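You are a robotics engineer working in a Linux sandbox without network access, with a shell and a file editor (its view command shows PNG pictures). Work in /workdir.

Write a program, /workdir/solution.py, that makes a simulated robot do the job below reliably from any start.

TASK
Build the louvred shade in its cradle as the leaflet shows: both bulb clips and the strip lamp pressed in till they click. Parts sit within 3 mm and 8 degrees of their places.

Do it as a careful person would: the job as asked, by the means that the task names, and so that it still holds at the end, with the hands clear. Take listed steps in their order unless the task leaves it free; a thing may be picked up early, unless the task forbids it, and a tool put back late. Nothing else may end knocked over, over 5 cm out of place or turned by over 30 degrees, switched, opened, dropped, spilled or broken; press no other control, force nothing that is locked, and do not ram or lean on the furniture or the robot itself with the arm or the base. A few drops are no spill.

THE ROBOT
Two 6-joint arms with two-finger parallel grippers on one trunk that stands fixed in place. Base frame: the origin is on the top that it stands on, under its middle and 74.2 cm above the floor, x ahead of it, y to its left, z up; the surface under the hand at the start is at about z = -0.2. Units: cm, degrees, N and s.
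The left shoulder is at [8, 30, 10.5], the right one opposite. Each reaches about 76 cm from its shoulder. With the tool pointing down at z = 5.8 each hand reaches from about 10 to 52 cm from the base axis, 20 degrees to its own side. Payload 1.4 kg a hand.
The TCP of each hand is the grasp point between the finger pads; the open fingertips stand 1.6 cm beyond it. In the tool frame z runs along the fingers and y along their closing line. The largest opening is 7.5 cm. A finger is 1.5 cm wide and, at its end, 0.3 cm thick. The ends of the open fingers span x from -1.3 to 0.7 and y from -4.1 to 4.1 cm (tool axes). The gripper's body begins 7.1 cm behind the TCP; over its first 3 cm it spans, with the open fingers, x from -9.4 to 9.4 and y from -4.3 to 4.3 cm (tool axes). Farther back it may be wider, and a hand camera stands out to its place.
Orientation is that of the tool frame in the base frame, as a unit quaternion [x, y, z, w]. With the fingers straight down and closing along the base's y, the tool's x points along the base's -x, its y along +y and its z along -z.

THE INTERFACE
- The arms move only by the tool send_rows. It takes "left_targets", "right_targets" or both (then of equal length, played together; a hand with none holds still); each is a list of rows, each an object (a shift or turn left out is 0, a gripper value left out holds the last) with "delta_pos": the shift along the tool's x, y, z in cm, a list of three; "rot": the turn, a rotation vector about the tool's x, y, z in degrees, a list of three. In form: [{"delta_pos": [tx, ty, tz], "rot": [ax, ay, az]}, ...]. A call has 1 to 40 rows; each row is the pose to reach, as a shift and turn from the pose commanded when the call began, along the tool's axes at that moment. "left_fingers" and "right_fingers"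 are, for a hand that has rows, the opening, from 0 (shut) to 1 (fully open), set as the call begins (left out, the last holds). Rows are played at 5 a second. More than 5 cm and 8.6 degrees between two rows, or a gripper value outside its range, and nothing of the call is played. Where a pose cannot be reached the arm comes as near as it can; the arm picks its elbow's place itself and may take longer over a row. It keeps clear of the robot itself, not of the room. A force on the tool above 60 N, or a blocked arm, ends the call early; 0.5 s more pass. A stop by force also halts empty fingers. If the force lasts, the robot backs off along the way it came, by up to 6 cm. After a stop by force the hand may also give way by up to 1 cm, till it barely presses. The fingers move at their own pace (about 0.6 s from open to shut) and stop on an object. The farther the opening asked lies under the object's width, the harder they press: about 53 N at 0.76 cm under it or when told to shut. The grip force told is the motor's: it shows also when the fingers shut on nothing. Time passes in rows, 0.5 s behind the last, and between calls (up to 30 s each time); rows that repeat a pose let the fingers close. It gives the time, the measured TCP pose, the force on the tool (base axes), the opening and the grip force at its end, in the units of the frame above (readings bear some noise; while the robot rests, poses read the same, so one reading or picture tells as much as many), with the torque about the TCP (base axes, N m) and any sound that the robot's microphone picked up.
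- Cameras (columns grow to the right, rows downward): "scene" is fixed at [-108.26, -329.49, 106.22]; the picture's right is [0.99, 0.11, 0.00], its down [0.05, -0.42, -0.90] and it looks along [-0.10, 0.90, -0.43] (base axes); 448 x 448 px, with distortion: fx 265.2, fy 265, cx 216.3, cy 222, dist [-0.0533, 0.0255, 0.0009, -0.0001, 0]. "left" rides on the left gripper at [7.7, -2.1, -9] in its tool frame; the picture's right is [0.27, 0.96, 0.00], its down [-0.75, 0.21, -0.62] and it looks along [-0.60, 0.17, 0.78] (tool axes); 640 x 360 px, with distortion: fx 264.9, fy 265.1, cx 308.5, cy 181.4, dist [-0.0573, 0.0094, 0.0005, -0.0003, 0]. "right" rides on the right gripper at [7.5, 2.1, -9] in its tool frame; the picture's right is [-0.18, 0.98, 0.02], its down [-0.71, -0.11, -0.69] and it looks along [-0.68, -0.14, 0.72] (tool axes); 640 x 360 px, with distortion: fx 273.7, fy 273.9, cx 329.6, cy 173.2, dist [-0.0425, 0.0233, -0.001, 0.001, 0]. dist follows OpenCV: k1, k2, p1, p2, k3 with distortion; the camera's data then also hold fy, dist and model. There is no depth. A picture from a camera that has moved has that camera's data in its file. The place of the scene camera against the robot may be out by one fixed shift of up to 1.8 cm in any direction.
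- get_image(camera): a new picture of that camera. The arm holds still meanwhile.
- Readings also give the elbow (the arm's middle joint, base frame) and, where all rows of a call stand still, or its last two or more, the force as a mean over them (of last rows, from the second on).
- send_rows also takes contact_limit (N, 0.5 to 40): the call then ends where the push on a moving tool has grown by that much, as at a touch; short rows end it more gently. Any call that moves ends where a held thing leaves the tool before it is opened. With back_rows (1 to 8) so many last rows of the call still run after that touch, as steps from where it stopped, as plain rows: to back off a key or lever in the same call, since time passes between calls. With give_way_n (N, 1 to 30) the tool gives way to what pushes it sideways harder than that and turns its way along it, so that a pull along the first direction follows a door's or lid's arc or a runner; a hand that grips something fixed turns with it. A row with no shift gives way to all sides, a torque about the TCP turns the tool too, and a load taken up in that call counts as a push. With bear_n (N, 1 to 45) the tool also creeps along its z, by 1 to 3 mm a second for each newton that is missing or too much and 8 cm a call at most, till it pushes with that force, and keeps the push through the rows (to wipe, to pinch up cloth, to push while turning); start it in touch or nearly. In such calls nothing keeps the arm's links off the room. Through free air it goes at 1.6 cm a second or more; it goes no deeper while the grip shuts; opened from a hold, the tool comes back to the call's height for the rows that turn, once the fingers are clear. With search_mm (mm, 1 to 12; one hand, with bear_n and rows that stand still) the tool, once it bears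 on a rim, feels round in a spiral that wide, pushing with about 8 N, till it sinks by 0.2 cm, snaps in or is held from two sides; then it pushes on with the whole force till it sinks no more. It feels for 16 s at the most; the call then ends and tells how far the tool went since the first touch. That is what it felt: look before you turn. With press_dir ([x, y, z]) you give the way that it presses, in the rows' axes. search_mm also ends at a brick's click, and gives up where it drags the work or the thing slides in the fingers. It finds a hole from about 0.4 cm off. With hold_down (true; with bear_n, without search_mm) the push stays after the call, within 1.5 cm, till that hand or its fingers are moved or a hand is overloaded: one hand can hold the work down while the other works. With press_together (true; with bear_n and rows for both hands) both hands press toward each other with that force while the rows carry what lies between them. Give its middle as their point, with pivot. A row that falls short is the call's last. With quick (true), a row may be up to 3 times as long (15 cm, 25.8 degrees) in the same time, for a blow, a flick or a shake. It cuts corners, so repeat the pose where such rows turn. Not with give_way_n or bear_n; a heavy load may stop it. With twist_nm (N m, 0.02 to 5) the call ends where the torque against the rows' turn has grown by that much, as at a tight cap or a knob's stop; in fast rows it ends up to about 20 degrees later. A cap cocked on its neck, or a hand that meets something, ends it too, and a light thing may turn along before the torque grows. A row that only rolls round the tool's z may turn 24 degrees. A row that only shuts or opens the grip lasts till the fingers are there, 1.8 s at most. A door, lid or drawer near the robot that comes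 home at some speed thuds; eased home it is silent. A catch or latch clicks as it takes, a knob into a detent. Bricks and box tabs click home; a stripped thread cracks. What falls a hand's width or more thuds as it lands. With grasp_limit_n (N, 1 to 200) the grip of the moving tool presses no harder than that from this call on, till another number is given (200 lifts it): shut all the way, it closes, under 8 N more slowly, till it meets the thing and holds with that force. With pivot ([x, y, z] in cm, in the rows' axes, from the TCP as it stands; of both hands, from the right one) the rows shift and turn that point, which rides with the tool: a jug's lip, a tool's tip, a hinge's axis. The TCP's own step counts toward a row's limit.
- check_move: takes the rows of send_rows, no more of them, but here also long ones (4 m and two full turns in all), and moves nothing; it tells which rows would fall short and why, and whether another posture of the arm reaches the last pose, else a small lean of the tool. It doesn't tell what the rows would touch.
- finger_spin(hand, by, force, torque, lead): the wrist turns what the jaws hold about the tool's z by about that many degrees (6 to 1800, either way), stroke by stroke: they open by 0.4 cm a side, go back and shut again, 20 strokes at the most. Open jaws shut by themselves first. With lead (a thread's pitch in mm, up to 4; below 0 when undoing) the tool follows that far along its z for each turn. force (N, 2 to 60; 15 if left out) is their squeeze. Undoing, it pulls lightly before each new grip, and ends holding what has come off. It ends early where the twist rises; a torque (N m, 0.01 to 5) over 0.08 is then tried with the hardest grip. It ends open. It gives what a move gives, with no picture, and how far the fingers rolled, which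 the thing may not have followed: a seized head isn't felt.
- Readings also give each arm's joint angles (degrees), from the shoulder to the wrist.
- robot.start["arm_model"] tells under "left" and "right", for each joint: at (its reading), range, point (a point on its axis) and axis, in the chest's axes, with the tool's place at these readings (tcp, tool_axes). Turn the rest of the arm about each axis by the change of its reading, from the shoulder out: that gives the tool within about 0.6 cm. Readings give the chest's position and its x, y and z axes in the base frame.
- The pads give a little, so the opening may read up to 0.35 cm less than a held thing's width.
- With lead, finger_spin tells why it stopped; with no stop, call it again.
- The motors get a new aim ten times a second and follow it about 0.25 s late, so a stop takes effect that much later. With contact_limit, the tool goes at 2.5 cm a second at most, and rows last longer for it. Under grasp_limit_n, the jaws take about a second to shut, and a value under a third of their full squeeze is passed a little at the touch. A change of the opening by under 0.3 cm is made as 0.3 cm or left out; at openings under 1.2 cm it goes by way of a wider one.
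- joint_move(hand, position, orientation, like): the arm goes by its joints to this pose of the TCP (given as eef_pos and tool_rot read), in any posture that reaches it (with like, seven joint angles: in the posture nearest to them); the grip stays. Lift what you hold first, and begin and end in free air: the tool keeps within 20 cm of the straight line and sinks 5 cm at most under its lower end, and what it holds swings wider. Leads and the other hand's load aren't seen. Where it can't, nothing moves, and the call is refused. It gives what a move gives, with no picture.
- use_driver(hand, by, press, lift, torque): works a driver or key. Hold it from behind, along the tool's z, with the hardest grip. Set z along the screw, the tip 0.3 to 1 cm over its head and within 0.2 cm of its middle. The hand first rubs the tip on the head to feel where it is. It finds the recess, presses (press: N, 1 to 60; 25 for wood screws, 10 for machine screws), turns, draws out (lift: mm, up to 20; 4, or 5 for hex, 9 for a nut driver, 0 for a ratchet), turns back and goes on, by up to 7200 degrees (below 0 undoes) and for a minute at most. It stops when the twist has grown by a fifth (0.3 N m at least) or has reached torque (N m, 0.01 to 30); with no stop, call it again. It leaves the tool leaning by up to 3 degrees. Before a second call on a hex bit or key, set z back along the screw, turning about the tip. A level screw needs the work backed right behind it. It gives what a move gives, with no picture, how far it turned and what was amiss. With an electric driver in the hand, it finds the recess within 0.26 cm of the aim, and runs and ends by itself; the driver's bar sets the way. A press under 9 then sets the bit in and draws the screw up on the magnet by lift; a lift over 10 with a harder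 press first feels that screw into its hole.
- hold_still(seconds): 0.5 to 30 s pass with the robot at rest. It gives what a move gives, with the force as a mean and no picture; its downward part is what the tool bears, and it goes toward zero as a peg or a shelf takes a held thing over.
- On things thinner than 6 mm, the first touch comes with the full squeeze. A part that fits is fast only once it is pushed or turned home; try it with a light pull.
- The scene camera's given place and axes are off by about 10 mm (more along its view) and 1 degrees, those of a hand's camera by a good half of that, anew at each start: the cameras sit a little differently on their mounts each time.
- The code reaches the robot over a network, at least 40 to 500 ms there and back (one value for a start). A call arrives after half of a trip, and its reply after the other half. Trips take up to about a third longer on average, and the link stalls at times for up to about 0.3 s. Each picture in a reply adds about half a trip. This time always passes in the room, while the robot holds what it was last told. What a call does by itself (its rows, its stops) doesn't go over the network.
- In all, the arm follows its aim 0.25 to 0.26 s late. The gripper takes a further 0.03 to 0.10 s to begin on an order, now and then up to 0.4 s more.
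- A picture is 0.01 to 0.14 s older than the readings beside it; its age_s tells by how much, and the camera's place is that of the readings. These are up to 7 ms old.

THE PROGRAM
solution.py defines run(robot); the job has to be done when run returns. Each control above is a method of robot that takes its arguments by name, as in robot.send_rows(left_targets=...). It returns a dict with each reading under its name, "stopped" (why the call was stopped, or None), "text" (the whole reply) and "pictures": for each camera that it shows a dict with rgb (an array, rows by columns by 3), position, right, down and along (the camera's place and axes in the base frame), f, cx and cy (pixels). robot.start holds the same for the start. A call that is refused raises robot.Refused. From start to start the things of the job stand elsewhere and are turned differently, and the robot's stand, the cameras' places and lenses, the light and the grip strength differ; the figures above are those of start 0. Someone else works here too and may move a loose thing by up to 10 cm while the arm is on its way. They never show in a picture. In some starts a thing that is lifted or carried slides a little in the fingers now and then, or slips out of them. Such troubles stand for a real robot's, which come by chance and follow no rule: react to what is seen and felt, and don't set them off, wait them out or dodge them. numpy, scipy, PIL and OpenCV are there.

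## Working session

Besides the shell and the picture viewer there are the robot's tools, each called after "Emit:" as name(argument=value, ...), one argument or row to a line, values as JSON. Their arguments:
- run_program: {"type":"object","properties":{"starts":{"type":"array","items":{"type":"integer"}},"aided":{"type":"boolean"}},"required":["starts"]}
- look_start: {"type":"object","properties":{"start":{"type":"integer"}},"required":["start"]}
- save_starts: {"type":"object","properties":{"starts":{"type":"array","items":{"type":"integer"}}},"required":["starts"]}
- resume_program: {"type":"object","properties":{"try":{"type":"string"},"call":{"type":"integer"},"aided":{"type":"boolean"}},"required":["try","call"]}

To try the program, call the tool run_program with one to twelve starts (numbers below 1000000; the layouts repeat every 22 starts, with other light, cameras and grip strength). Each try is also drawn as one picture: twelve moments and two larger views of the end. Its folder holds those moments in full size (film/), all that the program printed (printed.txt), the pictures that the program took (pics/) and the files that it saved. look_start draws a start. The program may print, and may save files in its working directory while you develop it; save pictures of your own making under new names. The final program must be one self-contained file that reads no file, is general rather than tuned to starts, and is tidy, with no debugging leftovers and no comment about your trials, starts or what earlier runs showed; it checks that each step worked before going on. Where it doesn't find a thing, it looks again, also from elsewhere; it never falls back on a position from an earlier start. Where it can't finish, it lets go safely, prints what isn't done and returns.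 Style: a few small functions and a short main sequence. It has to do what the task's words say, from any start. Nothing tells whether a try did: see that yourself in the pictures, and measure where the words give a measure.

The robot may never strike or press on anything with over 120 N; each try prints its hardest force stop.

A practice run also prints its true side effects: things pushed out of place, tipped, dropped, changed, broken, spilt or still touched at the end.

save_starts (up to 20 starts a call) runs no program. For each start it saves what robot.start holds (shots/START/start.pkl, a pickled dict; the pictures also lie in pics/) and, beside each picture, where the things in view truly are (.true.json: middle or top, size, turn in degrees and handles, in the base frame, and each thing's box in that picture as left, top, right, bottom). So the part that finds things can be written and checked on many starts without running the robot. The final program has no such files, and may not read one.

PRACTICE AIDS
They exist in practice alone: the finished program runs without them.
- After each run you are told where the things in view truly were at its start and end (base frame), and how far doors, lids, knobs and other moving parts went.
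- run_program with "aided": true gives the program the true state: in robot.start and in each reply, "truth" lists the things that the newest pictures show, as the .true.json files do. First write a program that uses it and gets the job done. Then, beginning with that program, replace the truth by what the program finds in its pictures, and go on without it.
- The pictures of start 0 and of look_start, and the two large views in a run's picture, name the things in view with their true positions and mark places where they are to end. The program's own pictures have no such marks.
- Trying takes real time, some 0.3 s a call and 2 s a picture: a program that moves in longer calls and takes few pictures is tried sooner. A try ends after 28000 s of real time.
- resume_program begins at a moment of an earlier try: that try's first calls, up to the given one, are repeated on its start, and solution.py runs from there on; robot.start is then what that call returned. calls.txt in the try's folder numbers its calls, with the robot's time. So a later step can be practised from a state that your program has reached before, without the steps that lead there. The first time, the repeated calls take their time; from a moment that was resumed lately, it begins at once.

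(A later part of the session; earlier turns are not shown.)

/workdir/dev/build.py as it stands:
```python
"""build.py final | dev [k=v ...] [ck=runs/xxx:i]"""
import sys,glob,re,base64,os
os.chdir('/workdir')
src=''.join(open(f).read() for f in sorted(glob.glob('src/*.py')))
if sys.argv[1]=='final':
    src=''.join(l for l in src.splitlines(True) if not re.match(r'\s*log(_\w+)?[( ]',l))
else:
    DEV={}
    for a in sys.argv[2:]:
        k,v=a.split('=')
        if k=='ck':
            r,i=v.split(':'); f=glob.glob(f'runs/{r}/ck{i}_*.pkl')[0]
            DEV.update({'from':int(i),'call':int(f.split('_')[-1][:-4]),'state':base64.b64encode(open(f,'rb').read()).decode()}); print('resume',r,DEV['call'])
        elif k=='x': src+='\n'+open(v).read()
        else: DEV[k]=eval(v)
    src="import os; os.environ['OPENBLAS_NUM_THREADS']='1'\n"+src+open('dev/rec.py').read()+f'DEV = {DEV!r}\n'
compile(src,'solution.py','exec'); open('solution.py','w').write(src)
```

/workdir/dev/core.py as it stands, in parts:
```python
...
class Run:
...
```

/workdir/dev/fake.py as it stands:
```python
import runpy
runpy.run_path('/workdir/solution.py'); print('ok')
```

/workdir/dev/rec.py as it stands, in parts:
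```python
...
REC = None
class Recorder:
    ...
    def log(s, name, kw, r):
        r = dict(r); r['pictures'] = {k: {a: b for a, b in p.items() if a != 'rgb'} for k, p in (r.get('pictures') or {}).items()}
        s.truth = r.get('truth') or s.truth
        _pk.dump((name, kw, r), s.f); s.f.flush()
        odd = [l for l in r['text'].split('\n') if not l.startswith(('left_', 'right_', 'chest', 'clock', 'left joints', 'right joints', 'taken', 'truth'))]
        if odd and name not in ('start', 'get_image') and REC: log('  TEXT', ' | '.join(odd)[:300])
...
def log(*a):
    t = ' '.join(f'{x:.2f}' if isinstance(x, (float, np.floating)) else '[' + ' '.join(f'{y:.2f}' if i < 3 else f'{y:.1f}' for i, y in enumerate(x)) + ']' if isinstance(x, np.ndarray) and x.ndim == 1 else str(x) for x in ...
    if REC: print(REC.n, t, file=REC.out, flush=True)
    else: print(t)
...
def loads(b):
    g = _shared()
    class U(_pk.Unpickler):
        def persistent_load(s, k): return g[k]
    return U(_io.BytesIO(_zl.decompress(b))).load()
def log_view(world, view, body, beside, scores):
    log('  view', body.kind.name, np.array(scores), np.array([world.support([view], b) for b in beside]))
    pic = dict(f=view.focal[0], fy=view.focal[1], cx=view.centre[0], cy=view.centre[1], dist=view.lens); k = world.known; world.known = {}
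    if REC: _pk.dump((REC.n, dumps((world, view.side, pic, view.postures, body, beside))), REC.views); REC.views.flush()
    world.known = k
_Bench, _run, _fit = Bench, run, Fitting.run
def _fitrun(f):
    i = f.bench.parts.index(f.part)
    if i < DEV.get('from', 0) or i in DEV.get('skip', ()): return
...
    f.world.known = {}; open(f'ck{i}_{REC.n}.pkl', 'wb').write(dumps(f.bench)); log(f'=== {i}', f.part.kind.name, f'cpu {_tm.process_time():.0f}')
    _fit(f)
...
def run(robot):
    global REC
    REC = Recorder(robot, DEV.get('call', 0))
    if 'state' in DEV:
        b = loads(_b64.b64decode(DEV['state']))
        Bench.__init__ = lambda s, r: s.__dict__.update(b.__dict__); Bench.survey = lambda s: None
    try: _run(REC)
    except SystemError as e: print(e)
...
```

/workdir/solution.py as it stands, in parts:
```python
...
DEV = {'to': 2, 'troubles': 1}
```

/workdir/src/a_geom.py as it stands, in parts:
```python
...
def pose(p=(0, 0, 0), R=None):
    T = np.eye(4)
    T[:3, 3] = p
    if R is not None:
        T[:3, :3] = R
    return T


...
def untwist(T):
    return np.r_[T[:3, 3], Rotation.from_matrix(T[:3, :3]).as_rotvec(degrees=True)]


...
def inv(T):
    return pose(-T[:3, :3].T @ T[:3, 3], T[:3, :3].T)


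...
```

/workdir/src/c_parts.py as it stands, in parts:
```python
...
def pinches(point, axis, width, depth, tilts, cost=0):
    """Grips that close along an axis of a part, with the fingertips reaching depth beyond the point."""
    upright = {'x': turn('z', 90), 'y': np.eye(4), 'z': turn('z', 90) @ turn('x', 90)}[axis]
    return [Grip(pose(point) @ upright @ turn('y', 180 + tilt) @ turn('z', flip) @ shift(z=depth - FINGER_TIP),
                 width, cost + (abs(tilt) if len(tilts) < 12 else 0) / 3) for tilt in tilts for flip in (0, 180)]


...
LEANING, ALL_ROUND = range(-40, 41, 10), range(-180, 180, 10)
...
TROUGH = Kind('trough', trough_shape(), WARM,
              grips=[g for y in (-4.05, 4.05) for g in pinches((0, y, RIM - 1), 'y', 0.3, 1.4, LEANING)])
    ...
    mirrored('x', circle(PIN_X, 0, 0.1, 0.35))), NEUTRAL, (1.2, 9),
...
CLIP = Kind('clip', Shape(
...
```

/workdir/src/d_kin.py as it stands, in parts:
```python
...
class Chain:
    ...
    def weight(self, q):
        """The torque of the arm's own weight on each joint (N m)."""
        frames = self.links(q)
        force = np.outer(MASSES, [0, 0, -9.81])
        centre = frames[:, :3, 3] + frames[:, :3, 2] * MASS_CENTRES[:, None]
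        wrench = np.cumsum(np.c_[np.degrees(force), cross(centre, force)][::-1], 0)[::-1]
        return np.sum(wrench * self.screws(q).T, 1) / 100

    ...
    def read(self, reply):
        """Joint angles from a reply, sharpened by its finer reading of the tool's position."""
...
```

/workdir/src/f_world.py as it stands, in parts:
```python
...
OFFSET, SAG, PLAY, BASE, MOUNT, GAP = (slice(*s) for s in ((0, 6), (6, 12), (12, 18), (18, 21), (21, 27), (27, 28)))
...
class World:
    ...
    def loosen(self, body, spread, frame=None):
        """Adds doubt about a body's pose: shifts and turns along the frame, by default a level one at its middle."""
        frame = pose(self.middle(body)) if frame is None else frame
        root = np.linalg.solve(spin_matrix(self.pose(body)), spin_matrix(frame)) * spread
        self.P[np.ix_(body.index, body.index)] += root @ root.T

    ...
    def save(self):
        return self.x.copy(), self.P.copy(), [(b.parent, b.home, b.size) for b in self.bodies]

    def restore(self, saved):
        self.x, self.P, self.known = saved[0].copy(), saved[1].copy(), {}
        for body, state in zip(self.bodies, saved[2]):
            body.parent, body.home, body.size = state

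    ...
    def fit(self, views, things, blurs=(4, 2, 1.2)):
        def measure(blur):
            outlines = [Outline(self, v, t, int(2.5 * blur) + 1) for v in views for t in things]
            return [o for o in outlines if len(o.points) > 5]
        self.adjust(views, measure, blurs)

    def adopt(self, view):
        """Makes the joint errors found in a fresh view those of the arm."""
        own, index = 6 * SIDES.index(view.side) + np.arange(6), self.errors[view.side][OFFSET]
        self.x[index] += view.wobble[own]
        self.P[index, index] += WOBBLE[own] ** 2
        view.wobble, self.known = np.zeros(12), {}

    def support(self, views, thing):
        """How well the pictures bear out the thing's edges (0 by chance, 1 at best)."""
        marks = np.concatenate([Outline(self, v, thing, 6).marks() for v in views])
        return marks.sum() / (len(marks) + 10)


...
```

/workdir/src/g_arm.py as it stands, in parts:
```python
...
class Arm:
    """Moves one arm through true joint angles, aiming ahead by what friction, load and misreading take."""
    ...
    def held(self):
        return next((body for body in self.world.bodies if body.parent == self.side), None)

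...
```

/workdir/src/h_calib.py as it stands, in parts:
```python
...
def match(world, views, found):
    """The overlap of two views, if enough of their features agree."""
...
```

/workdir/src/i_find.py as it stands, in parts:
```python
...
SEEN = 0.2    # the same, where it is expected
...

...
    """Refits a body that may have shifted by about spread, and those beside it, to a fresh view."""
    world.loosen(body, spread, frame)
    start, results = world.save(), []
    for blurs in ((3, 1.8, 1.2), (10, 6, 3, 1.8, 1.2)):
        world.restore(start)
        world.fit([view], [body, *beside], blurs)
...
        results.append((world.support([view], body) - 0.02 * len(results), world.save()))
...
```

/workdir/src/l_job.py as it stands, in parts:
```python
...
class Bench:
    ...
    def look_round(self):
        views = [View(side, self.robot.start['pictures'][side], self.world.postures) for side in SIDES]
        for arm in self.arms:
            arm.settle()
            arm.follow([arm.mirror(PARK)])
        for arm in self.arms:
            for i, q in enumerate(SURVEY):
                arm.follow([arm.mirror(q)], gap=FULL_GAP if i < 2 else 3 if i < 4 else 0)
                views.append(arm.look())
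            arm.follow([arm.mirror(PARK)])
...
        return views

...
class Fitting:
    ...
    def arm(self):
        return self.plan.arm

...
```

View /workdir/pics/m.png

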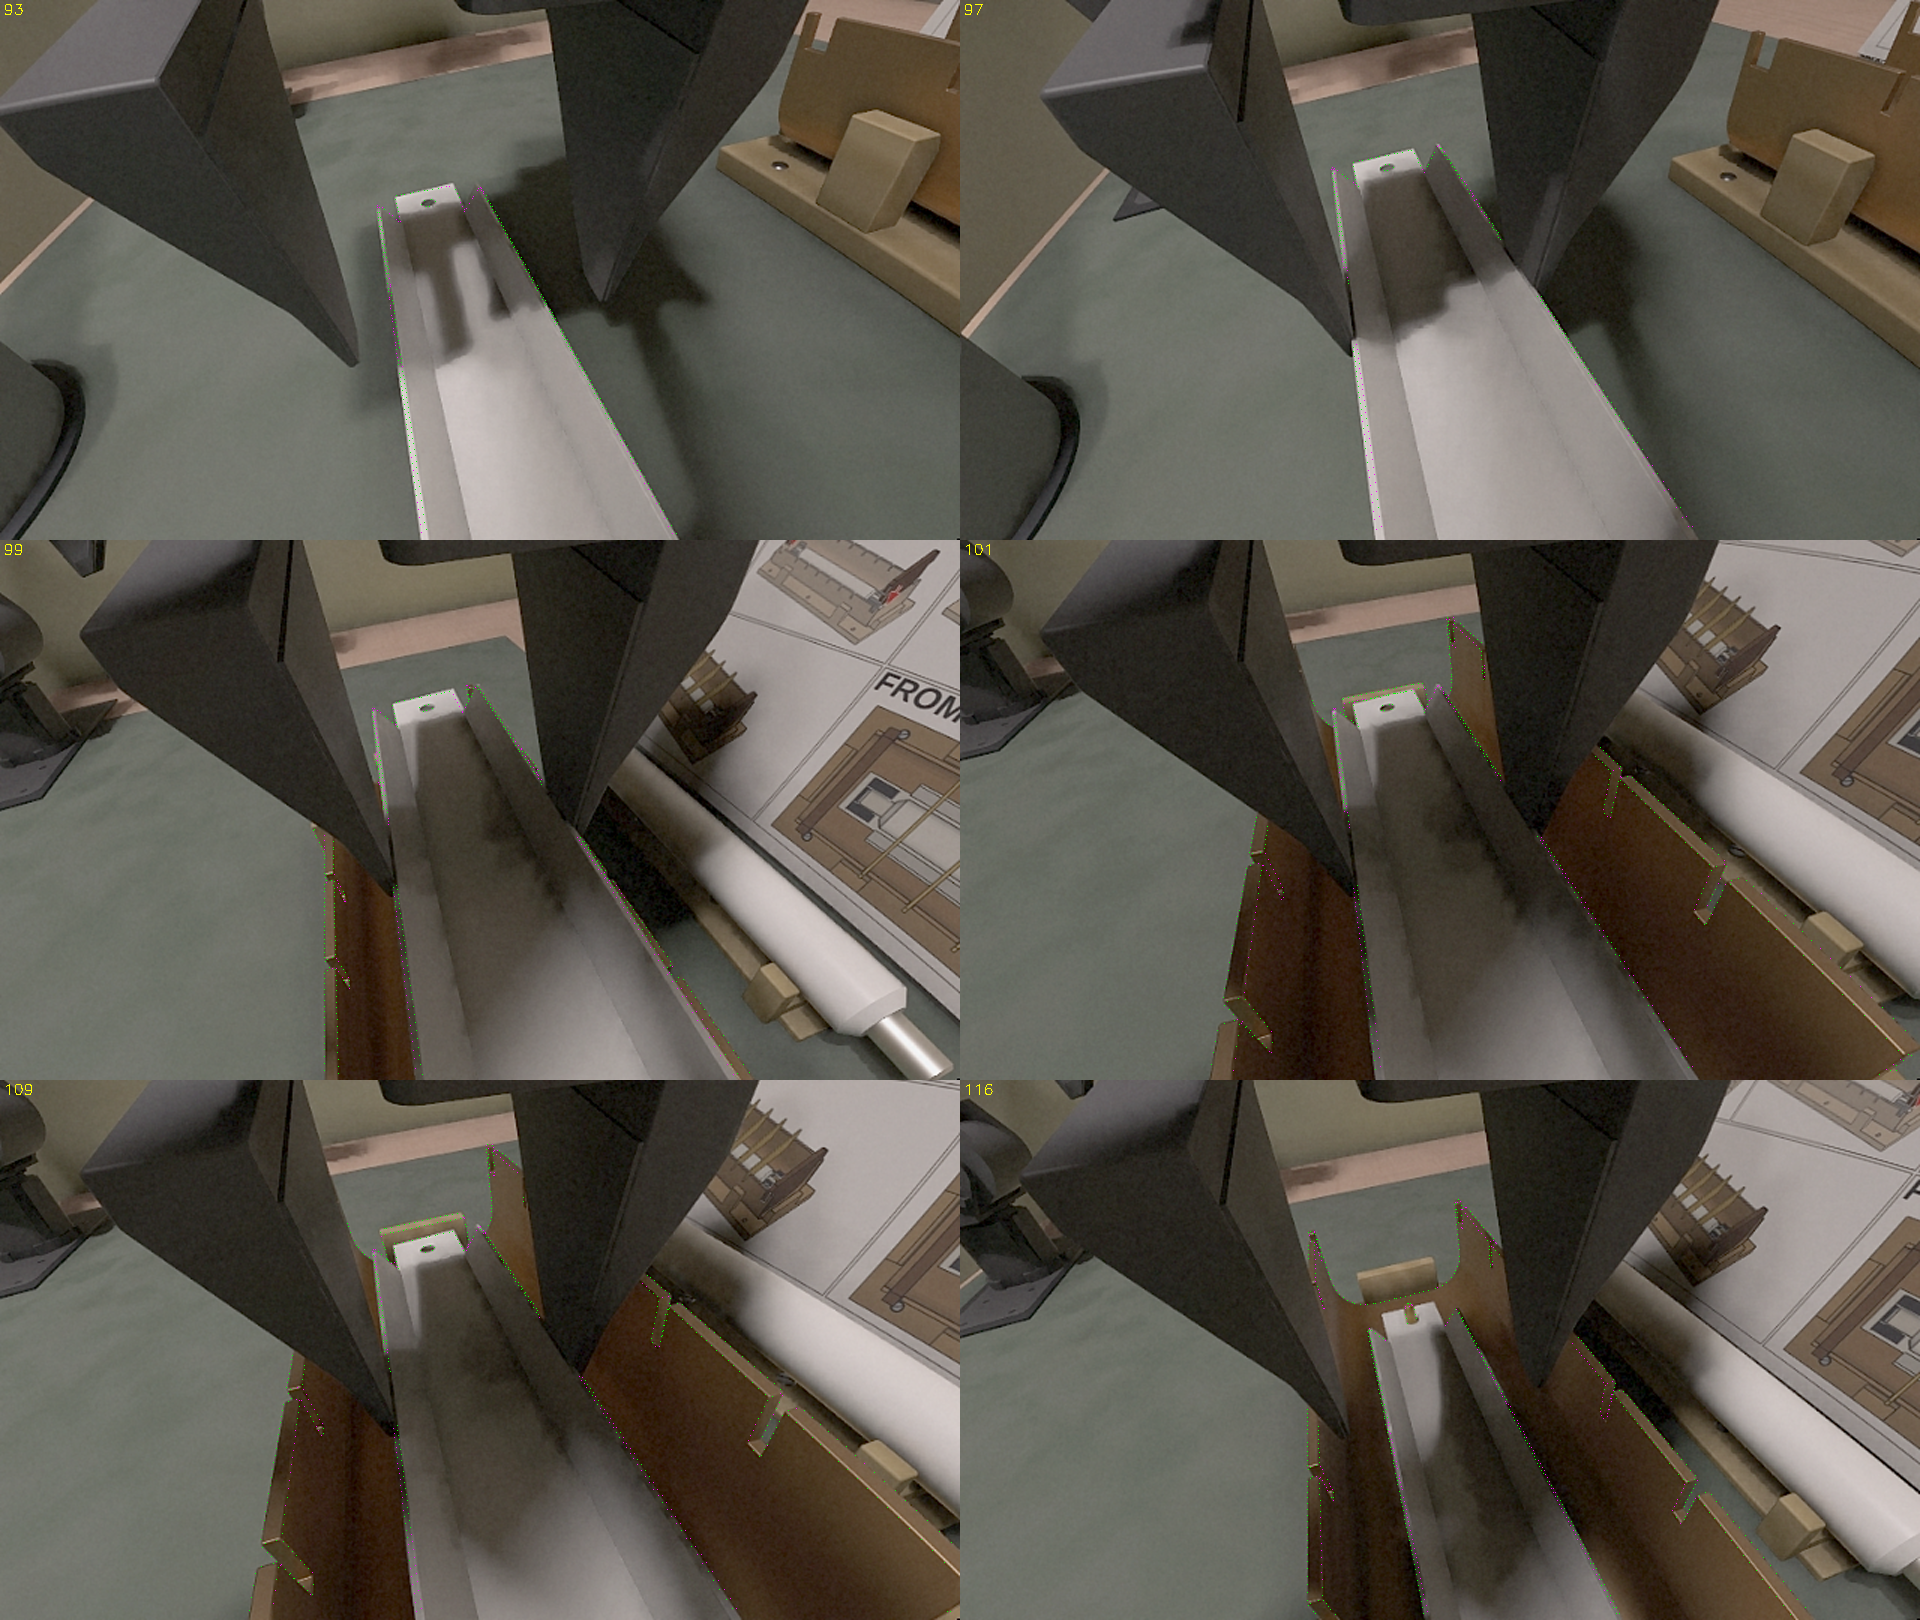

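```bash
cd /workdir && cat > dev/ed.py <<'E'
import re,glob
def path(f): return glob.glob(f'/workdir/src/{f}_*.py')[0] if len(f)==1 else f
def sub(f,a,b,n=1):
    f=path(f); s=open(f).read(); assert a in s,(f,a); open(f,'w').write(s.replace(a,b,n))
def redef(f,name,new):
    """replace the def/class called name by new"""
    f=path(f); L=open(f).read().split('\n'); I=[i for i,l in enumerate(L) if re.match(rf'\s*(def|class) {name}\b',l)]; assert len(I)==1,(name,I); i=I[0]
    ind=len(L[i])-len(L[i].lstrip()); j=i+1
    while j<len(L) and (not L[j].strip() or len(L[j])-len(L[j].lstrip())>ind): j+=1
    if new:
        while not L[j-1].strip(): j-=1
    L[i:j]=new.strip('\n').split('\n') if new else []; open(f,'w').write('\n'.join(L))
E
python - <<'E'
exec(open('/workdir/dev/ed.py').read())
redef('i','track','''
def track(world, view, body, spread, frame=None, beside=()):
    """Refits a body and those beside it to a fresh view. Tells whether the body is seen.

    It is taken to have shifted, by about spread, only if that fits the view clearly better.
    """
    start, results = world.save(), []
    for doubt, blurs in ((0, (4, 2, 1.2)), (1, (4, 2, 1.2)), (2, (12, 7, 4, 2, 1.2))):
        world.restore(start)
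        world.loosen(body, doubt * np.array(spread), frame)
        world.fit([view], [body, *beside] if doubt or body.parent != view.side else beside, blurs)
        world.adopt(view)
        results.append((world.support([view], body) - 0.03 * doubt, world.save()))
    score, state = max(results, key=lambda r: r[0])
    world.restore(state if score > SEEN else start)
    log_view(world, view, body, beside, [r[0] for r in results])
    return score > SEEN
''')
sub('c',"grips=pinches((0, 0, 1.26), 'y', 4.98, 0.55, LEANING))","""grips=[g._replace(cost=g.cost + 3 * abs(x * np.sign(g.pose[0, 0]) - 6))
           for x in (-6, 0, 6) for g in pinches((x, 0, 1.26), 'y', 4.98, 0.55, LEANING)])""")
sub('l',"self.models[arm.side] = views[-1]\n","self.models[arm.side] = views[-1]\n")
sub('dev/rec.py',"    f.world.known = {}; open(","""    for v in f.bench.models.values(): v.rgb = v.colour = None; v.edges = (0, 0, 0, v.edges[3])
    f.world.known = {}; open(""")
sub('dev/rec.py',"    if i >= DEV.get('to', 99): raise SystemError('end of the test')\n","")
sub('dev/rec.py',"    _fit(f)\n","    if i >= DEV.get('to', 99): raise SystemError('end of the test')\n    _fit(f)\n")
sub('dev/rec.py',"Fitting.run = _fitrun\n","""Fitting.run = _fitrun
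_play = Arm.play
def _playrec(a, aims, gap=None):
    r0, a0 = a.reading, a.aim
    _play(a, aims, gap)
    _pk.dump(dict(n=REC.n, side=a.side, r0=r0, a0=a0, aims=np.array(aims), r=a.reading, w=a.chain.weight(a.reading), held=a.held and a.held.kind.name, bias=a.bias), open('ctl.pkl', 'ab'))
Arm.play = _playrec
""")
E
python dev/build.py dev troubles=3 && python dev/fake.py
```

```text
ok
```

Emit:
run_program(
  starts=[5,0,3],
  aided=true,
)

```text
start 5: the program ran to its end; ended at 228 s after 113 calls; force stops 0; side effects: none; picture: runs/012_start5/film.png
truly, at the start (base frame, cm): slotted trough middle [40.6, 21.7, 2.7], turned -172.0 degrees; brass louvre middle [35.0, -34.3, 1.7], turned -5.0 degrees; brass louvre middle [38.0, -34.6, 1.7], turned -5.0 degrees; brass louvre middle [40.9, -34.8, 1.7], turned -5.0 degrees; brass louvre middle [44.2, -35.1, 1.7], turned -5.0 degrees; brass louvre middle [47.1, -35.3, 1.7], turned -5.0 degrees; walnut end cheek middle [28.8, -33.8, 3.6], turned -5.0 degrees; walnut end cheek middle [50.2, -35.6, 3.6], turned -5.0 degrees; bulb clip middle [41.8, -44.1, 0.8], turned 133.0 degrees; strip lamp middle [49.7, -8.4, 2.1], turned -95.0 degrees; dimmer packet middle [27.1, -45.2, 1.3], turned 7.0 degrees; leaflet middle [63.5, -9.5, 13.1], turned -95.0 degrees; white spares box inner wall middle [28.7, -56.6, 0.0], turned to 0.0 degrees (shut 90.0, open 0.0); white spares box left front ear middle [41.0, -63.2, 0.0], turned to -0.0 degrees (shut 90.0, open 0.0); white spares box front wall middle [28.1, -61.8, 0.0], turned to -0.0 degrees (shut 90.0, open 0.0)
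truly, at the end (base frame, cm): slotted trough middle [38.0, -10.4, 3.9], turned 85.0 degrees; reflector strip middle [18.9, -2.0, 0.5], turned 88.0 degrees; brass louvre middle [31.7, -34.1, 1.7], turned -5.0 degrees; brass louvre middle [35.0, -34.3, 1.7], turned -5.0 degrees; brass louvre middle [38.0, -34.6, 1.7], turned -5.0 degrees; brass louvre middle [40.9, -34.8, 1.7], turned -5.0 degrees; brass louvre middle [44.2, -35.1, 1.7], turned -5.0 degrees; brass louvre middle [47.1, -35.3, 1.7], turned -5.0 degrees; walnut end cheek middle [28.8, -33.8, 3.6], turned -5.0 degrees; walnut end cheek middle [50.2, -35.6, 3.6], turned -5.0 degrees; bulb clip middle [22.6, -31.2, 0.8], turned -71.0 degrees; strip lamp middle [49.7, -8.4, 2.1], turned -95.0 degrees; leaflet middle [63.5, -9.5, 13.1], turned -95.0 degrees; dimmer packet middle [27.1, -45.2, 1.3], turned 7.0 degrees
truly, parts that move: white spares box inner wall turns from 90 (shut) to 0 (open) degrees: 0 at the start, 0 to 0 on the way, 0 at the end; white spares box left front ear turns from 90 (shut) to 0 (open) degrees: -0 at the start, -0 to -0 on the way, -0 at the end; white spares box front wall turns from 90 (shut) to 0 (open) degrees: -0 at the start, -0 to -0 on the way, -0 at the end; white spares box wall top turns from 90 (shut) to 0 (open) degrees: 0 at the start, 0 to 0 on the way, 0 at the end; white spares box back wall turns from 90 (shut) to 0 (open) degrees: -0 at the start, -0 to -0 on the way, -0 at the end; white spares box right front ear turns from 90 (shut) to 0 (open) degrees: -0 at the start, -0 to -0 on the way, -0 at the end
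reflector: the robot stopped: stopped in row 7 (right hand): the held thing left the tool; the commanded pose is now the measured one
reflector: it is not where it was
reflector: there is no way to grip it
reflector: there is no way to grip it
too many troubles

start 0: the program ran to its end; ended at 573 s after 367 calls; force stops 0; side effects: none; picture: runs/012_start0/film.png
truly, at the start (base frame, cm): slotted trough middle [27.1, 20.4, 2.5], turned 53.0 degrees; brass louvre middle [34.6, -26.3, 1.6], turned 5.0 degrees; brass louvre middle [37.6, -26.0, 1.6], turned 5.0 degrees; brass louvre middle [40.6, -25.8, 1.6], turned 5.0 degrees; brass louvre middle [43.5, -25.5, 1.6], turned 5.0 degrees; brass louvre middle [46.4, -25.3, 1.6], turned 5.0 degrees; brass louvre middle [49.2, -25.1, 1.6], turned 5.0 degrees; walnut end cheek middle [31.7, -26.5, 3.4], turned 5.0 degrees; walnut end cheek middle [52.2, -24.8, 3.4], turned 5.0 degrees; bulb clip middle [39.5, -36.1, 0.6], turned 39.0 degrees; strip lamp middle [47.8, 1.9, 1.9], turned -85.0 degrees; dimmer packet middle [29.0, -39.8, 1.1], turned -47.0 degrees; white spares box inner wall middle [41.5, -52.7, -0.1], turned to 0.0 degrees (shut 90.0, open 0.0); white spares box wall top middle [40.6, -55.2, -0.1], turned to 0.0 degrees (shut 90.0, open 0.0); white spares box front wall middle [39.7, -57.7, -0.1], turned to -0.0 degrees (shut 90.0, open 0.0); leaflet middle [61.2, 3.8, 13.0], turned -85.0 degrees
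truly, at the end (base frame, cm): slotted trough middle [36.5, -2.1, 3.7], turned -86.0 degrees; reflector strip middle [36.5, -2.1, 1.9], turned 94.0 degrees; brass louvre middle [34.6, -26.3, 1.6], turned 5.0 degrees; brass louvre middle [37.6, -26.0, 1.6], turned 5.0 degrees; brass louvre middle [40.6, -25.8, 1.6], turned 5.0 degrees; brass louvre middle [43.5, -25.5, 1.6], turned 5.0 degrees; brass louvre middle [46.4, -25.3, 1.6], turned 5.0 degrees; brass louvre middle [49.2, -25.1, 1.6], turned 5.0 degrees; walnut end cheek middle [31.7, -26.5, 3.4], turned 5.0 degrees; walnut end cheek middle [52.2, -24.8, 3.4], turned 5.0 degrees; bulb clip middle [35.8, 8.6, 2.8], turned -86.0 degrees; bulb clip middle [21.0, -27.8, 0.6], turned -26.0 degrees; strip lamp middle [47.8, 1.9, 1.9], turned -85.0 degrees; dimmer packet middle [29.0, -39.8, 1.1], turned -47.0 degrees; white spares box right front ear middle [27.6, -52.9, -0.1], turned to -0.0 degrees (shut 90.0, open 0.0); white spares box inner wall middle [41.5, -52.7, -0.1], turned to 0.0 degrees (shut 90.0, open 0.0)
truly, parts that move: white spares box inner wall turns from 90 (shut) to 0 (open) degrees: 0 at the start, 0 to 0 on the way, 0 at the end; white spares box wall top turns from 90 (shut) to 0 (open) degrees: 0 at the start, 0 to 0 on the way, 0 at the end; white spares box front wall turns from 90 (shut) to 0 (open) degrees: -0 at the start, -0 to -0 on the way, -0 at the end; white spares box left front ear turns from 90 (shut) to 0 (open) degrees: -0 at the start, -0 to -0 on the way, -0 at the end; white spares box right front ear turns from 90 (shut) to 0 (open) degrees: -0 at the start, -0 to -0 on the way, -0 at the end; white spares box right side turns from 90 (shut) to 0 (open) degrees: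 0 at the start, 0 to 0 on the way, 0 at the end; white spares box right back ear turns from 90 (shut) to 0 (open) degrees: 0 at the start, 0 to 0 on the way, 0 at the end
clip: the robot stopped: stopped in row 3 (left hand): the arm was blocked; the commanded pose is now the measured one
clip: the robot stopped: stopped in row 3 (left hand): the arm was blocked; the commanded pose is now the measured one
Stopped, because the clip would not go in. Not fitted: clip, lamp, cheek, cheek, louvre, louvre, louvre, louvre, louvre, louvre

start 3: the program ran to its end; ended at 489 s after 226 calls; force stops 0; side effects: none; picture: runs/012_start3/film.png
truly, at the start (base frame, cm): slotted trough middle [25.4, 30.0, 2.7], turned 93.0 degrees; brass louvre middle [33.3, -29.9, 1.7], turned 2.0 degrees; brass louvre middle [36.3, -29.7, 1.7], turned 2.0 degrees; brass louvre middle [39.1, -29.6, 1.7], turned 2.0 degrees; brass louvre middle [42.2, -29.5, 1.7], turned 2.0 degrees; brass louvre middle [45.0, -29.4, 1.7], turned 2.0 degrees; walnut end cheek middle [27.2, -30.1, 3.6], turned 2.0 degrees; walnut end cheek middle [48.1, -29.3, 3.6], turned 2.0 degrees; bulb clip middle [36.2, -39.5, 0.8], turned 60.0 degrees; strip lamp middle [44.6, -2.4, 2.1], turned -88.0 degrees; dimmer packet middle [23.6, -42.1, 1.3], turned -20.0 degrees; leaflet middle [59.1, -1.8, 13.1], turned -87.0 degrees; white spares box inner wall middle [36.5, -62.1, 0.0], turned to 0.0 degrees (shut 90.0, open 0.0); white spares box left front ear middle [48.8, -68.8, 0.0], turned to -0.0 degrees (shut 90.0, open 0.0)
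truly, at the end (base frame, cm): slotted trough middle [33.3, -5.9, 3.9], turned 93.0 degrees; reflector strip middle [33.3, -5.9, 2.0], turned -87.0 degrees; brass louvre middle [30.1, -30.0, 1.7], turned 2.0 degrees; brass louvre middle [33.3, -29.9, 1.7], turned 2.0 degrees; brass louvre middle [36.3, -29.7, 1.7], turned 2.0 degrees; brass louvre middle [39.1, -29.6, 1.7], turned 2.0 degrees; brass louvre middle [42.2, -29.5, 1.7], turned 2.0 degrees; brass louvre middle [45.0, -29.4, 1.7], turned 2.0 degrees; walnut end cheek middle [27.2, -30.1, 3.6], turned 2.0 degrees; walnut end cheek middle [48.1, -29.3, 3.6], turned 2.0 degrees; bulb clip middle [33.8, -16.9, 3.0], turned -88.0 degrees; bulb clip middle [24.1, -21.6, 0.8], turned -47.0 degrees; strip lamp middle [44.6, -2.4, 2.1], turned -88.0 degrees; dimmer packet middle [23.6, -42.1, 1.3], turned -20.0 degrees; leaflet middle [59.1, -1.8, 13.1], turned -87.0 degrees; white spares box inner wall middle [36.5, -62.1, 0.0], turned to 0.0 degrees (shut 90.0, open 0.0)
truly, parts that move: white spares box inner wall turns from 90 (shut) to 0 (open) degrees: 0 at the start, 0 to 0 on the way, 0 at the end; white spares box left front ear turns from 90 (shut) to 0 (open) degrees: -0 at the start, -0 to -0 on the way, -0 at the end; white spares box right front ear turns from 90 (shut) to 0 (open) degrees: -0 at the start, -0 to -0 on the way, -0 at the end; white spares box front wall turns from 90 (shut) to 0 (open) degrees: -0 at the start, -0 to -0 on the way, -0 at the end; white spares box wall top turns from 90 (shut) to 0 (open) degrees: 0 at the start, 0 to 0 on the way, 0 at the end; white spares box left side turns from 90 (shut) to 0 (open) degrees: 0 at the start, 0 to 0 on the way, 0 at the end
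clip: it is not where it was
clip: it is not where it was
clip: it is not where it was
clip: the fingers missed it
too many troubles
```

```bash
cd /workdir; sed -n '/=== 1/,$p' runs/012_start5/log.txt; echo; sed -n '/=== 1/,$p' runs/012_start0/log.txt | head -90
```

```text
88 === 1 reflector cpu 28
88 plan reflector right 18.83 6.98
91   view reflector [0.58 0.58 0.55] []
91 seen [0.04 0.10 0.17 -0.4 -0.5 -0.3]
93   view reflector [0.55 0.53 0.50] []
95 grip [0.00 -0.01 0.04 -0.0 -0.0 0.1] 4.89 5.09
96   TEXT stopped in row 7 (right hand): the held thing left the tool; the commanded pose is now the measured one
97 TROUBLE the robot stopped: stopped in row 7 (right hand): the held thing left the tool; the commanded pose is now the measured one
99   view reflector [-0.00 -0.00 0.02] [-0.07 -0.04]
99 TROUBLE it is not where it was
99 scan 7 [1.66 2.77 3.98]
113 find reflector 0.39 [51.72 -10.65 0.59]
113 TROUBLE there is no way to grip it
113 TROUBLE there is no way to grip it
113 END cpu 31

85 === 1 reflector cpu 28
85 plan reflector right 19.51 6.98
88   view reflector [0.52 0.50 0.46] []
88 seen [-0.03 0.03 0.02 -0.1 -0.0 0.0]
90   view reflector [0.53 0.50 0.47] []
92 grip [-0.19 -0.09 0.09 -0.1 -0.2 -0.2] 4.68 4.85
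94   view reflector [0.26 0.44 0.41] []
94 in hand [-0.05 -0.06 -0.03 0.5 0.1 -0.9] 
96   view reflector [0.44 0.44 0.41] [0.54 0.36]
96 in hand [0.00 0.00 -0.00 0.0 -0.0 0.0] [-0.04 0.21 5.74 -0.0 -0.2 0.2]
98   view reflector [0.47 0.44 0.41] [0.40 0.48]
98 in hand [0.00 0.00 -0.00 -0.0 -0.0 -0.0] [0.06 -0.04 1.85 0.1 0.2 0.5]
99 above [0.11 0.03 1.29 -0.2 -0.4 -0.2]
100 down [0.10 -0.02 0.62 -0.6 -0.3 -0.2] T(-0.00 -0.01 0.58 y0 t1)
101   view reflector [0.38 0.36 0.34] [0.46 0.50]
101 in hand [-0.00 -0.00 -0.00 0.0 -0.0 0.0] [0.08 -0.04 0.66 -0.4 -0.1 0.0]
105   view reflector [0.43 0.48 0.45] [0.41]
105 check [-0.11 -0.07 -0.19 -0.8 1.0 0.5] T(-0.00 -0.00 -0.02 y0 t0)
105 === 2 clip cpu 29
105 via clip right 52.03 4.76 [19.65 -8.15 0.29 -20.9 12.1 118.6]
107   view clip [0.57 0.60 0.58] []
107 seen [-0.19 0.22 0.32 2.7 0.7 2.0]
109   view clip [0.48 0.42 0.43] []
111 grip [0.30 1.01 -0.60 -2.9 -0.1 -1.3] 2.65 2.69
113   view clip [-0.01 0.53 0.47] []
113 in hand [0.60 -0.06 -0.10 -1.1 -0.8 0.0] 
113 via clip right 38.89 4.76 [19.53 -7.95 0.15 -10.5 6.0 119.6]
115   view clip [0.43 0.50 0.45] []
115 in hand [-0.00 0.03 -0.06 0.6 0.5 0.6] 
121   view clip [0.56 0.54 0.51] []
121 plan clip left 20.12 4.76
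124   view clip [0.33 0.40 0.39] []
124 seen [-0.43 0.26 0.46 -2.6 0.5 -2.7]
126   view clip [0.34 0.30 0.27] []
128 grip [-0.03 0.17 -0.08 -0.2 -0.4 -0.0] 2.65 2.69
130   view clip [0.28 0.52 0.49] []
130 in hand [0.09 0.06 -0.15 1.1 -0.5 -0.4] 
132   view clip [0.55 0.51 0.47] [0.67 0.41]
132 in hand [0.00 -0.00 0.00 0.0 0.0 0.0] [-0.49 0.21 6.17 0.8 0.8 0.3]
134   view clip [0.54 0.50 0.48] [0.58 0.47]
134 in hand [0.00 0.00 -0.00 -0.0 -0.0 0.0] [0.17 0.35 1.91 0.5 -0.7 0.0]
135 above [0.16 0.07 1.33 0.3 -0.7 -0.2]
136 down [0.18 -0.03 0.16 -0.1 -0.4 -0.2] T(-0.03 -0.23 0.12 y0 t0)
137 press 8 [0.15 0.06 0.17 0.1 -0.5 -0.2] [-1.5, 1.4, 4.6] T(-0.03 -0.23 0.12 y0 t0)
138 press 16 [0.06 0.07 0.23 0.2 -0.3 -0.1] [1.5, -1.3, 13.4] T(-0.03 -0.23 0.12 y0 t0)
139   TEXT heard: snap
139 press 24 [0.08 0.02 0.31 0.4 -0.2 -0.3] [1.5, 0.0, 22.8] T(-0.03 -0.23 0.02 y0 t0)
140 press 32 [0.01 0.05 0.03 0.2 0.2 -0.3] [2.5, -0.5, 29.5] T(-0.03 -0.23 0.02 y0 t0)
141 press 40 [-0.09 0.16 0.12 0.4 0.2 -0.1] [4.0, -1.4, 38.5] T(-0.03 -0.23 0.02 y0 t0)
142   TEXT stops so far: 1 | stopped in row 3 (left hand): the arm was blocked; the commanded pose is now the measured one
143   TEXT stops so far: 1
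143 TROUBLE the robot stopped: stopped in row 3 (left hand): the arm was blocked; the commanded pose is now the measured one
144   TEXT stops so far: 1
145   view clip [0.42 0.43 0.39] [0.31 0.04]
145 in hand [-0.05 0.00 0.06 -0.3 -0.2 0.2] [-1.19 -1.51 5.34 -0.9 2.6 0.5]
146   TEXT stops so far: 1
147   view clip [0.44 0.40 0.37] [0.50 0.05]
147 in hand [0.00 -0.00 -0.00 -0.0 0.0 -0.0] [-0.50 -0.14 1.73 -0.2 1.9 0.5]
148   TEXT stops so far: 1
148 above [-0.29 -0.03 1.73 0.4 0.8 0.3]
149   TEXT stops so far: 1
149 down [0.27 -0.30 -0.12 -0.5 -0.7 -0.4] T(-0.02 -0.22 -0.02 y0 t1)
150   TEXT stops so far: 1
150 press 8 [0.23 -0.24 -0.12 -0.4 -0.7 -0.3] [-0.4, -0.3, 4.4] T(-0.02 -0.22 -0.02 y0 t1)
151   TEXT stops so far: 1
151 press 16 [0.32 -0.21 -0.08 -0.2 -0.6 -0.5] [-1.0, 1.0, 13.6] T(-0.02 -0.22 -0.02 y0 t1)
152   TEXT stops so far: 1
152 press 24 [0.21 -0.05 0.00 -0.1 -0.5 -0.4] [-2.7, 1.3, 22.7] T(-0.02 -0.22 -0.02 y0 t1)
153   TEXT stops so far: 1
153 press 32 [0.05 -0.20 -0.17 -0.3 -0.2 -0.3] [-2.1, 1.5, 27.6] T(-0.02 -0.22 -0.02 y0 t1)
154   TEXT stops so far: 1
154 press 40 [0.13 -0.21 -0.14 -0.2 -0.1 -0.4] [-2.0, 2.0, 36.3] T(-0.02 -0.22 -0.02 y0 t1)
155   TEXT stops so far: 2 | stopped in row 3 (left hand): the arm was blocked; the commanded pose is now the measured one
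156   TEXT stops so far: 2
156 TROUBLE the robot stopped: stopped in row 3 (left hand): the arm was blocked; the commanded pose is now the measured one
157   TEXT stops so far: 2
158   view clip [0.42 0.45 0.42] [0.35 0.01]
158 in hand [-0.01 -0.01 -0.05 -0.7 0.5 0.5] [-0.45 -0.79 5.79 -0.2 1.1 -1.1]
159   TEXT stops so far: 2
160   view clip [0.44 0.41 0.37] [0.59 0.06]
160 in hand [0.00 -0.00 -0.00 -0.0 -0.0 0.0] [-0.10 -0.20 1.34 -0.8 0.2 0.1]
161   TEXT stops so far: 2
161 above [-0.11 -0.14 1.04 -0.4 -0.0 -0.1]
162   TEXT stops so far: 2
162 down [-0.09 -0.35 0.05 -0.6 0.0 -0.4] T(-0.03 -0.25 0.06 y0 t2)
163   TEXT stops so far: 2
163 press 8 [-0.09 -0.27 -0.03 -0.5 -0.2 -0.3] [0.4, 1.5, 2.3] T(-0.03 -0.25 0.06 y0 t2)
164   TEXT stops so far: 2
164 press 16 [-0.08 -0.21 0.06 -0.2 -0.2 -0.4] [-0.3, 2.1, 12.3] T(-0.03 -0.25 0.06 y0 t2)
165   TEXT stops so far: 2
```

```bash
cd /workdir && cat > dev/ev.py <<'E'
exec(open('/workdir/dev/core.py').read())
R=Run(sys.argv[1]); lo,hi=int(sys.argv[2]),int(sys.argv[3]); st=int(sys.argv[4]) if len(sys.argv)>4 else 1
for n in [n for n in R.looks if lo<=n<=hi][::st]:
    W,side,pic,po,body,beside=loads(R.looks[n]); e=W.x[W.errors[side]]; c,t=W.bodies[1],W.bodies[4]
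    log(n,side[0],body.kind.name[:4],f'{W.scale:.3f}','off',e[OFFSET],'mnt',e[MOUNT],'cr',untwist(W.pose(c))[[0,1,5]],'tr',W.x[t.index] if t.parent is not c else untwist(min((inv(W.pose(c))@W.pose(t)@w for w in TROUGH.twins),key=lambda T:-T[0,0])))
E
python dev/ev.py 012_start0 0 137; python - <<'E'
exec(open('/workdir/dev/core.py').read())
for r in ('012_start0','012_start5','012_start3'):
    R=Run(r); T={}
    for e in R.L:
        for t in e[2].get('truth',[]):
            if 'size' in t: T.setdefault(t['name'],t['size'])
    print(T)
E
sed -n '/=== 1/,$p' runs/012_start3/log.txt | head -60
```

```text
68 l trou 0.974 off [-1.50 0.16 -0.09 -3.8 -1.3 -1.5] mnt [0.07 0.52 0.85 -0.0 0.0 0.1] cr [37.12 -2.67 93.39] tr [-0.09 0.06 0.01 0.1 0.1 0.6]
70 l trou 0.974 off [-1.54 0.21 -0.05 -3.8 -1.2 -1.5] mnt [0.07 0.52 0.85 -0.0 0.0 0.1] cr [37.12 -2.67 93.39] tr [-0.09 0.05 0.02 0.1 0.1 0.6]
74 l trou 0.974 off [-1.54 0.21 -0.05 -3.8 -1.2 -1.5] mnt [0.07 0.52 0.85 -0.0 0.0 0.1] cr [37.12 -2.67 93.39] tr [0.06 0.04 -0.01 0.0 0.0 -0.2]
76 l trou 0.974 off [-1.47 0.25 -0.03 -3.6 -1.4 -1.3] mnt [0.07 0.52 0.85 -0.0 0.0 0.1] cr [37.12 -2.67 93.39] tr [0.06 0.04 -0.00 0.0 0.1 -0.2]
78 l trou 0.974 off [-1.41 0.24 -0.05 -3.6 -1.4 -1.3] mnt [0.07 0.52 0.85 -0.0 0.0 0.1] cr [37.12 -2.67 93.39] tr [0.06 0.04 -0.00 0.0 0.1 -0.2]
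81 l trou 0.974 off [-1.37 0.27 -0.02 -3.5 -1.3 -1.3] mnt [0.07 0.52 0.84 -0.0 0.0 0.1] cr [37.12 -2.67 93.40] tr [0.06 0.04 -0.00 0.0 0.0 -0.2]
85 l trou 0.974 off [-1.34 0.28 0.03 -3.8 -1.2 -1.5] mnt [0.07 0.52 0.84 -0.0 0.0 0.1] cr [37.12 -2.67 93.39] tr [0.00 -0.00 1.00 0.0 -0.0 -0.0]
88 r refl 0.973 off [-1.02 -0.25 1.07 -1.6 1.0 0.2] mnt [-0.13 -0.28 0.58 -0.5 0.5 -1.2] cr [37.12 -2.67 93.39] tr [0.00 -0.00 1.00 0.0 -0.0 -0.0]
90 r refl 0.973 off [-0.99 -0.23 1.07 -1.5 1.0 0.2] mnt [-0.13 -0.28 0.58 -0.5 0.5 -1.2] cr [37.12 -2.67 93.39] tr [0.00 -0.00 1.00 0.0 -0.0 -0.0]
94 r refl 0.973 off [-0.99 -0.23 1.06 -1.5 1.0 0.2] mnt [-0.13 -0.28 0.58 -0.5 0.5 -1.2] cr [37.12 -2.67 93.39] tr [0.00 -0.00 1.00 0.0 -0.0 -0.0]
96 r refl 0.973 off [-1.17 -0.07 1.13 -1.6 1.2 0.2] mnt [-0.13 -0.28 0.58 -0.5 0.5 -1.2] cr [37.11 -2.67 93.39] tr [0.05 0.06 1.03 -0.3 0.1 0.1]
98 r refl 0.973 off [-1.03 -0.05 1.03 -1.6 1.1 -0.0] mnt [-0.13 -0.28 0.58 -0.5 0.5 -1.2] cr [37.11 -2.67 93.39] tr [0.07 0.03 1.03 -0.3 0.2 -0.1]
101 r refl 0.973 off [-1.07 -0.10 1.14 -1.7 0.9 -0.1] mnt [-0.13 -0.28 0.57 -0.5 0.5 -1.2] cr [37.11 -2.67 93.39] tr [0.08 0.03 1.04 -0.1 0.1 -0.2]
105 r refl 0.973 off [-0.98 -0.11 1.09 -1.6 0.6 0.2] mnt [-0.13 -0.28 0.57 -0.5 0.5 -1.2] cr [37.11 -2.67 93.39] tr [0.08 0.03 1.05 -0.0 0.1 -0.2]
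107 r clip 0.973 off [-0.98 -0.11 1.08 -1.5 0.6 0.2] mnt [-0.13 -0.28 0.57 -0.5 0.5 -1.2] cr [37.11 -2.67 93.39] tr [0.08 0.03 1.05 -0.0 0.1 -0.2]
109 r clip 0.973 off [-0.98 -0.09 1.07 -1.5 0.5 0.2] mnt [-0.13 -0.28 0.57 -0.5 0.5 -1.2] cr [37.11 -2.67 93.39] tr [0.08 0.03 1.05 -0.0 0.1 -0.2]
113 r clip 0.973 off [-0.98 -0.09 1.07 -1.5 0.5 0.2] mnt [-0.13 -0.28 0.57 -0.5 0.5 -1.2] cr [37.11 -2.67 93.39] tr [0.08 0.03 1.05 -0.0 0.1 -0.2]
115 r clip 0.973 off [-0.98 -0.09 1.07 -1.5 0.5 0.2] mnt [-0.13 -0.28 0.57 -0.5 0.5 -1.2] cr [37.11 -2.67 93.39] tr [0.08 0.03 1.05 -0.0 0.1 -0.2]
121 r clip 0.973 off [-0.85 -0.05 1.15 -1.4 0.6 0.2] mnt [-0.13 -0.28 0.57 -0.5 0.5 -1.2] cr [37.07 -2.67 93.47] tr [0.08 0.03 1.05 -0.0 0.1 -0.2]
124 l clip 0.973 off [-1.29 0.23 0.04 -3.8 -1.2 -1.5] mnt [0.07 0.52 0.84 -0.0 0.0 0.1] cr [37.05 -2.66 93.47] tr [0.08 0.03 1.05 -0.0 0.1 -0.2]
126 l clip 0.973 off [-1.32 0.26 0.07 -3.8 -1.2 -1.5] mnt [0.07 0.52 0.84 -0.0 0.0 0.1] cr [37.05 -2.66 93.47] tr [0.08 0.03 1.05 -0.0 0.1 -0.2]
130 l clip 0.973 off [-1.32 0.26 0.07 -3.8 -1.2 -1.5] mnt [0.07 0.52 0.84 -0.0 0.0 0.1] cr [37.05 -2.66 93.47] tr [0.08 0.03 1.05 -0.0 0.1 -0.2]
132 l clip 0.973 off [-1.39 0.25 0.08 -3.9 -1.4 -1.2] mnt [0.07 0.52 0.84 -0.0 0.0 0.1] cr [37.05 -2.66 93.47] tr [-0.02 -0.02 1.09 0.3 -0.1 0.1]
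134 l clip 0.973 off [-1.44 0.28 0.11 -3.9 -1.4 -1.1] mnt [0.07 0.52 0.84 -0.0 0.0 0.1] cr [37.05 -2.66 93.47] tr [-0.03 -0.03 1.08 0.1 -0.1 0.1]
{'slotted trough': [27.3, 8.2, 5.5], 'brass louvre': [0.2, 9.2, 2.8], 'walnut end cheek': [0.8, 9.2, 6.4], 'bulb clip': [1.8, 2.7, 2.8], 'strip lamp': [22.7, 2.4, 2.4], 'dimmer packet': [9.3, 4.5, 2.8], 'leaflet': [42.0, 19.3, 26.5], 'white spares box': [21.3, 13.3, 0.3], 'reflector strip': [24.2, 4.8, 1.3]}
{'slotted trough': [28.7, 8.6, 5.7], 'brass louvre': [0.2, 9.6, 3.0], 'walnut end cheek': [0.8, 9.6, 6.8], 'bulb clip': [1.8, 2.9, 3.0], 'strip lamp': [23.8, 2.6, 2.6], 'dimmer packet': [9.9, 4.8, 2.8], 'leaflet': [42.0, 19.3, 26.5], 'reflector strip': [25.4, 5.0, 1.4], 'white spares box': [21.3, 13.3, 0.3]}
{'slotted trough': [27.9, 8.4, 5.6], 'brass louvre': [0.2, 9.4, 2.9], 'walnut end cheek': [0.8, 9.4, 6.6], 'bulb clip': [1.8, 2.8, 2.9], 'strip lamp': [23.1, 2.5, 2.5], 'dimmer packet': [9.4, 4.5, 2.8], 'leaflet': [42.0, 19.3, 26.5], 'reflector strip': [24.7, 4.9, 1.4], 'white spares box': [21.3, 13.3, 0.3]}
85 === 1 reflector cpu 25
85 plan reflector right 13.70 6.98
88   view reflector [0.60 0.57 0.53] []
88 seen [0.02 -0.01 0.02 0.0 0.0 -0.0]
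90   view reflector [0.55 0.51 0.49] []
92 grip [0.01 0.11 -0.04 0.0 -0.2 -0.1] 4.78 4.95
94   view reflector [0.25 0.48 0.45] []
94 in hand [-0.02 -0.07 -0.05 -0.3 -0.2 0.0] 
96   view reflector [0.54 0.51 0.48] [0.50 0.48]
96 in hand [0.00 0.00 -0.00 0.0 -0.0 0.0] [-0.16 -0.23 6.10 0.2 -0.3 -0.9]
98   view reflector [0.51 0.49 0.46] [0.46 0.57]
98 in hand [0.00 0.00 -0.00 0.0 -0.0 -0.0] [0.00 0.06 1.83 0.6 0.0 0.5]
99 above [-0.02 0.11 1.31 0.2 0.3 0.7]
100 down [-0.10 0.07 0.62 0.0 0.2 0.5] T(0.00 0.01 0.52 y0 t1)
101   view reflector [0.42 0.40 0.37] [0.44 0.57]
101 in hand [0.00 0.00 -0.00 -0.0 0.0 -0.0] [-0.08 0.01 0.64 0.1 0.1 0.4]
105   view reflector [0.52 0.49 0.46] [0.51]
105 check [-0.00 -0.00 0.00 -0.0 -0.0 0.0] T(0.00 0.02 -0.08 y0 t0)
105 === 2 clip cpu 27
105 via clip right 17.72 4.76 [40.30 -47.26 0.87 -90.7 52.4 90.7]
107   view clip [0.52 0.49 0.44] []
107 seen [0.01 0.02 -0.03 -0.0 0.1 0.1]
109   view clip [0.50 0.46 0.44] []
111 grip [0.01 0.12 -0.11 -0.4 -0.1 0.4] 2.72 2.74
113   view clip [0.23 0.46 0.47] []
113 in hand [-0.07 -0.07 -0.08 -0.4 2.8 -0.7] 
113 via clip right 7.85 4.76 [40.83 -46.74 0.87 -110.4 29.6 110.4]
115   view clip [0.51 0.50 0.42] []
115 in hand [-0.00 0.00 0.00 0.0 0.0 0.0] 
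121   view clip [0.46 0.47 0.45] []
121 via clip right 55.48 4.76 [39.35 -46.44 0.30 -10.5 18.1 59.4]
123   view clip [0.45 0.43 0.40] []
123 seen [0.02 -0.02 -0.05 -0.5 -0.1 -0.3]
125   view clip [0.36 0.35 0.33] []
127 grip [0.10 -0.22 -0.16 0.7 0.3 0.3] 2.72 2.74
129   view clip [0.11 0.41 0.38] []
129 in hand [-0.05 -0.07 -0.07 -0.0 1.2 -0.1] 
129 via clip right 36.95 4.76 [39.35 -46.44 0.30 -10.5 18.1 59.4]
131   view clip [0.46 0.46 0.45] []
131 in hand [0.06 0.01 -0.05 -0.1 -0.1 -0.5] 
137   view clip [0.39 0.40 0.42] []
137 plan clip right 14.29 4.76
139   view clip [0.49 0.46 0.44] []
139 seen [-0.05 -0.03 -0.41 -0.5 -0.3 -0.2]
141   view clip [0.53 0.51 0.48] []
143 grip [0.19 -0.06 -0.06 -0.2 0.4 -0.2] 2.72 2.74
145   view clip [0.14 0.41 0.39] []
145 in hand [0.10 -0.04 -0.01 0.2 0.7 -0.5] 
147   view clip [0.39 0.39 0.34] [0.59 0.32]
147 in hand [0.00 0.00 -0.00 -0.0 -0.0 -0.0] [0.03 -0.11 6.49 -0.1 0.1 0.7]
149   view clip [0.31 0.29 0.27] [0.59 0.44]
149 in hand [-0.00 -0.00 0.00 -0.0 0.0 -0.0] [0.03 -0.02 1.70 -0.2 0.0 -0.0]
150 above [-0.12 -0.07 1.30 -0.5 -0.1 -0.2]
151   TEXT heard: snap
151 down [-0.05 0.05 0.02 0.0 0.3 -0.0] T(-0.07 -0.01 0.02 y0 t0)
152 press 8 [-0.00 0.02 0.00 -0.0 0.2 -0.0] [2.0, 0.2, 5.8] T(-0.07 -0.11 0.02 y-1 t0)
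153 press 16 [-0.04 0.01 -0.01 0.0 0.1 -0.2] [0.1, -1.2, 12.0] T(0.03 -0.11 0.02 y-1 t0)
154 press 24 [-0.02 -0.19 0.06 -0.2 -0.1 -0.4] [0.4, 0.1, 21.3] T(0.03 -0.11 0.02 y-1 t0)
155 press 32 [-0.03 0.05 -0.15 0.1 0.0 -0.2] [0.4, 0.4, 29.1] T(-0.07 -0.11 0.02 y-1 t0)
156 press 40 [0.04 0.05 -0.22 0.1 0.1 -0.1] [0.0, 0.2, 36.6] T(0.03 -0.11 0.02 y-1 t0)
```

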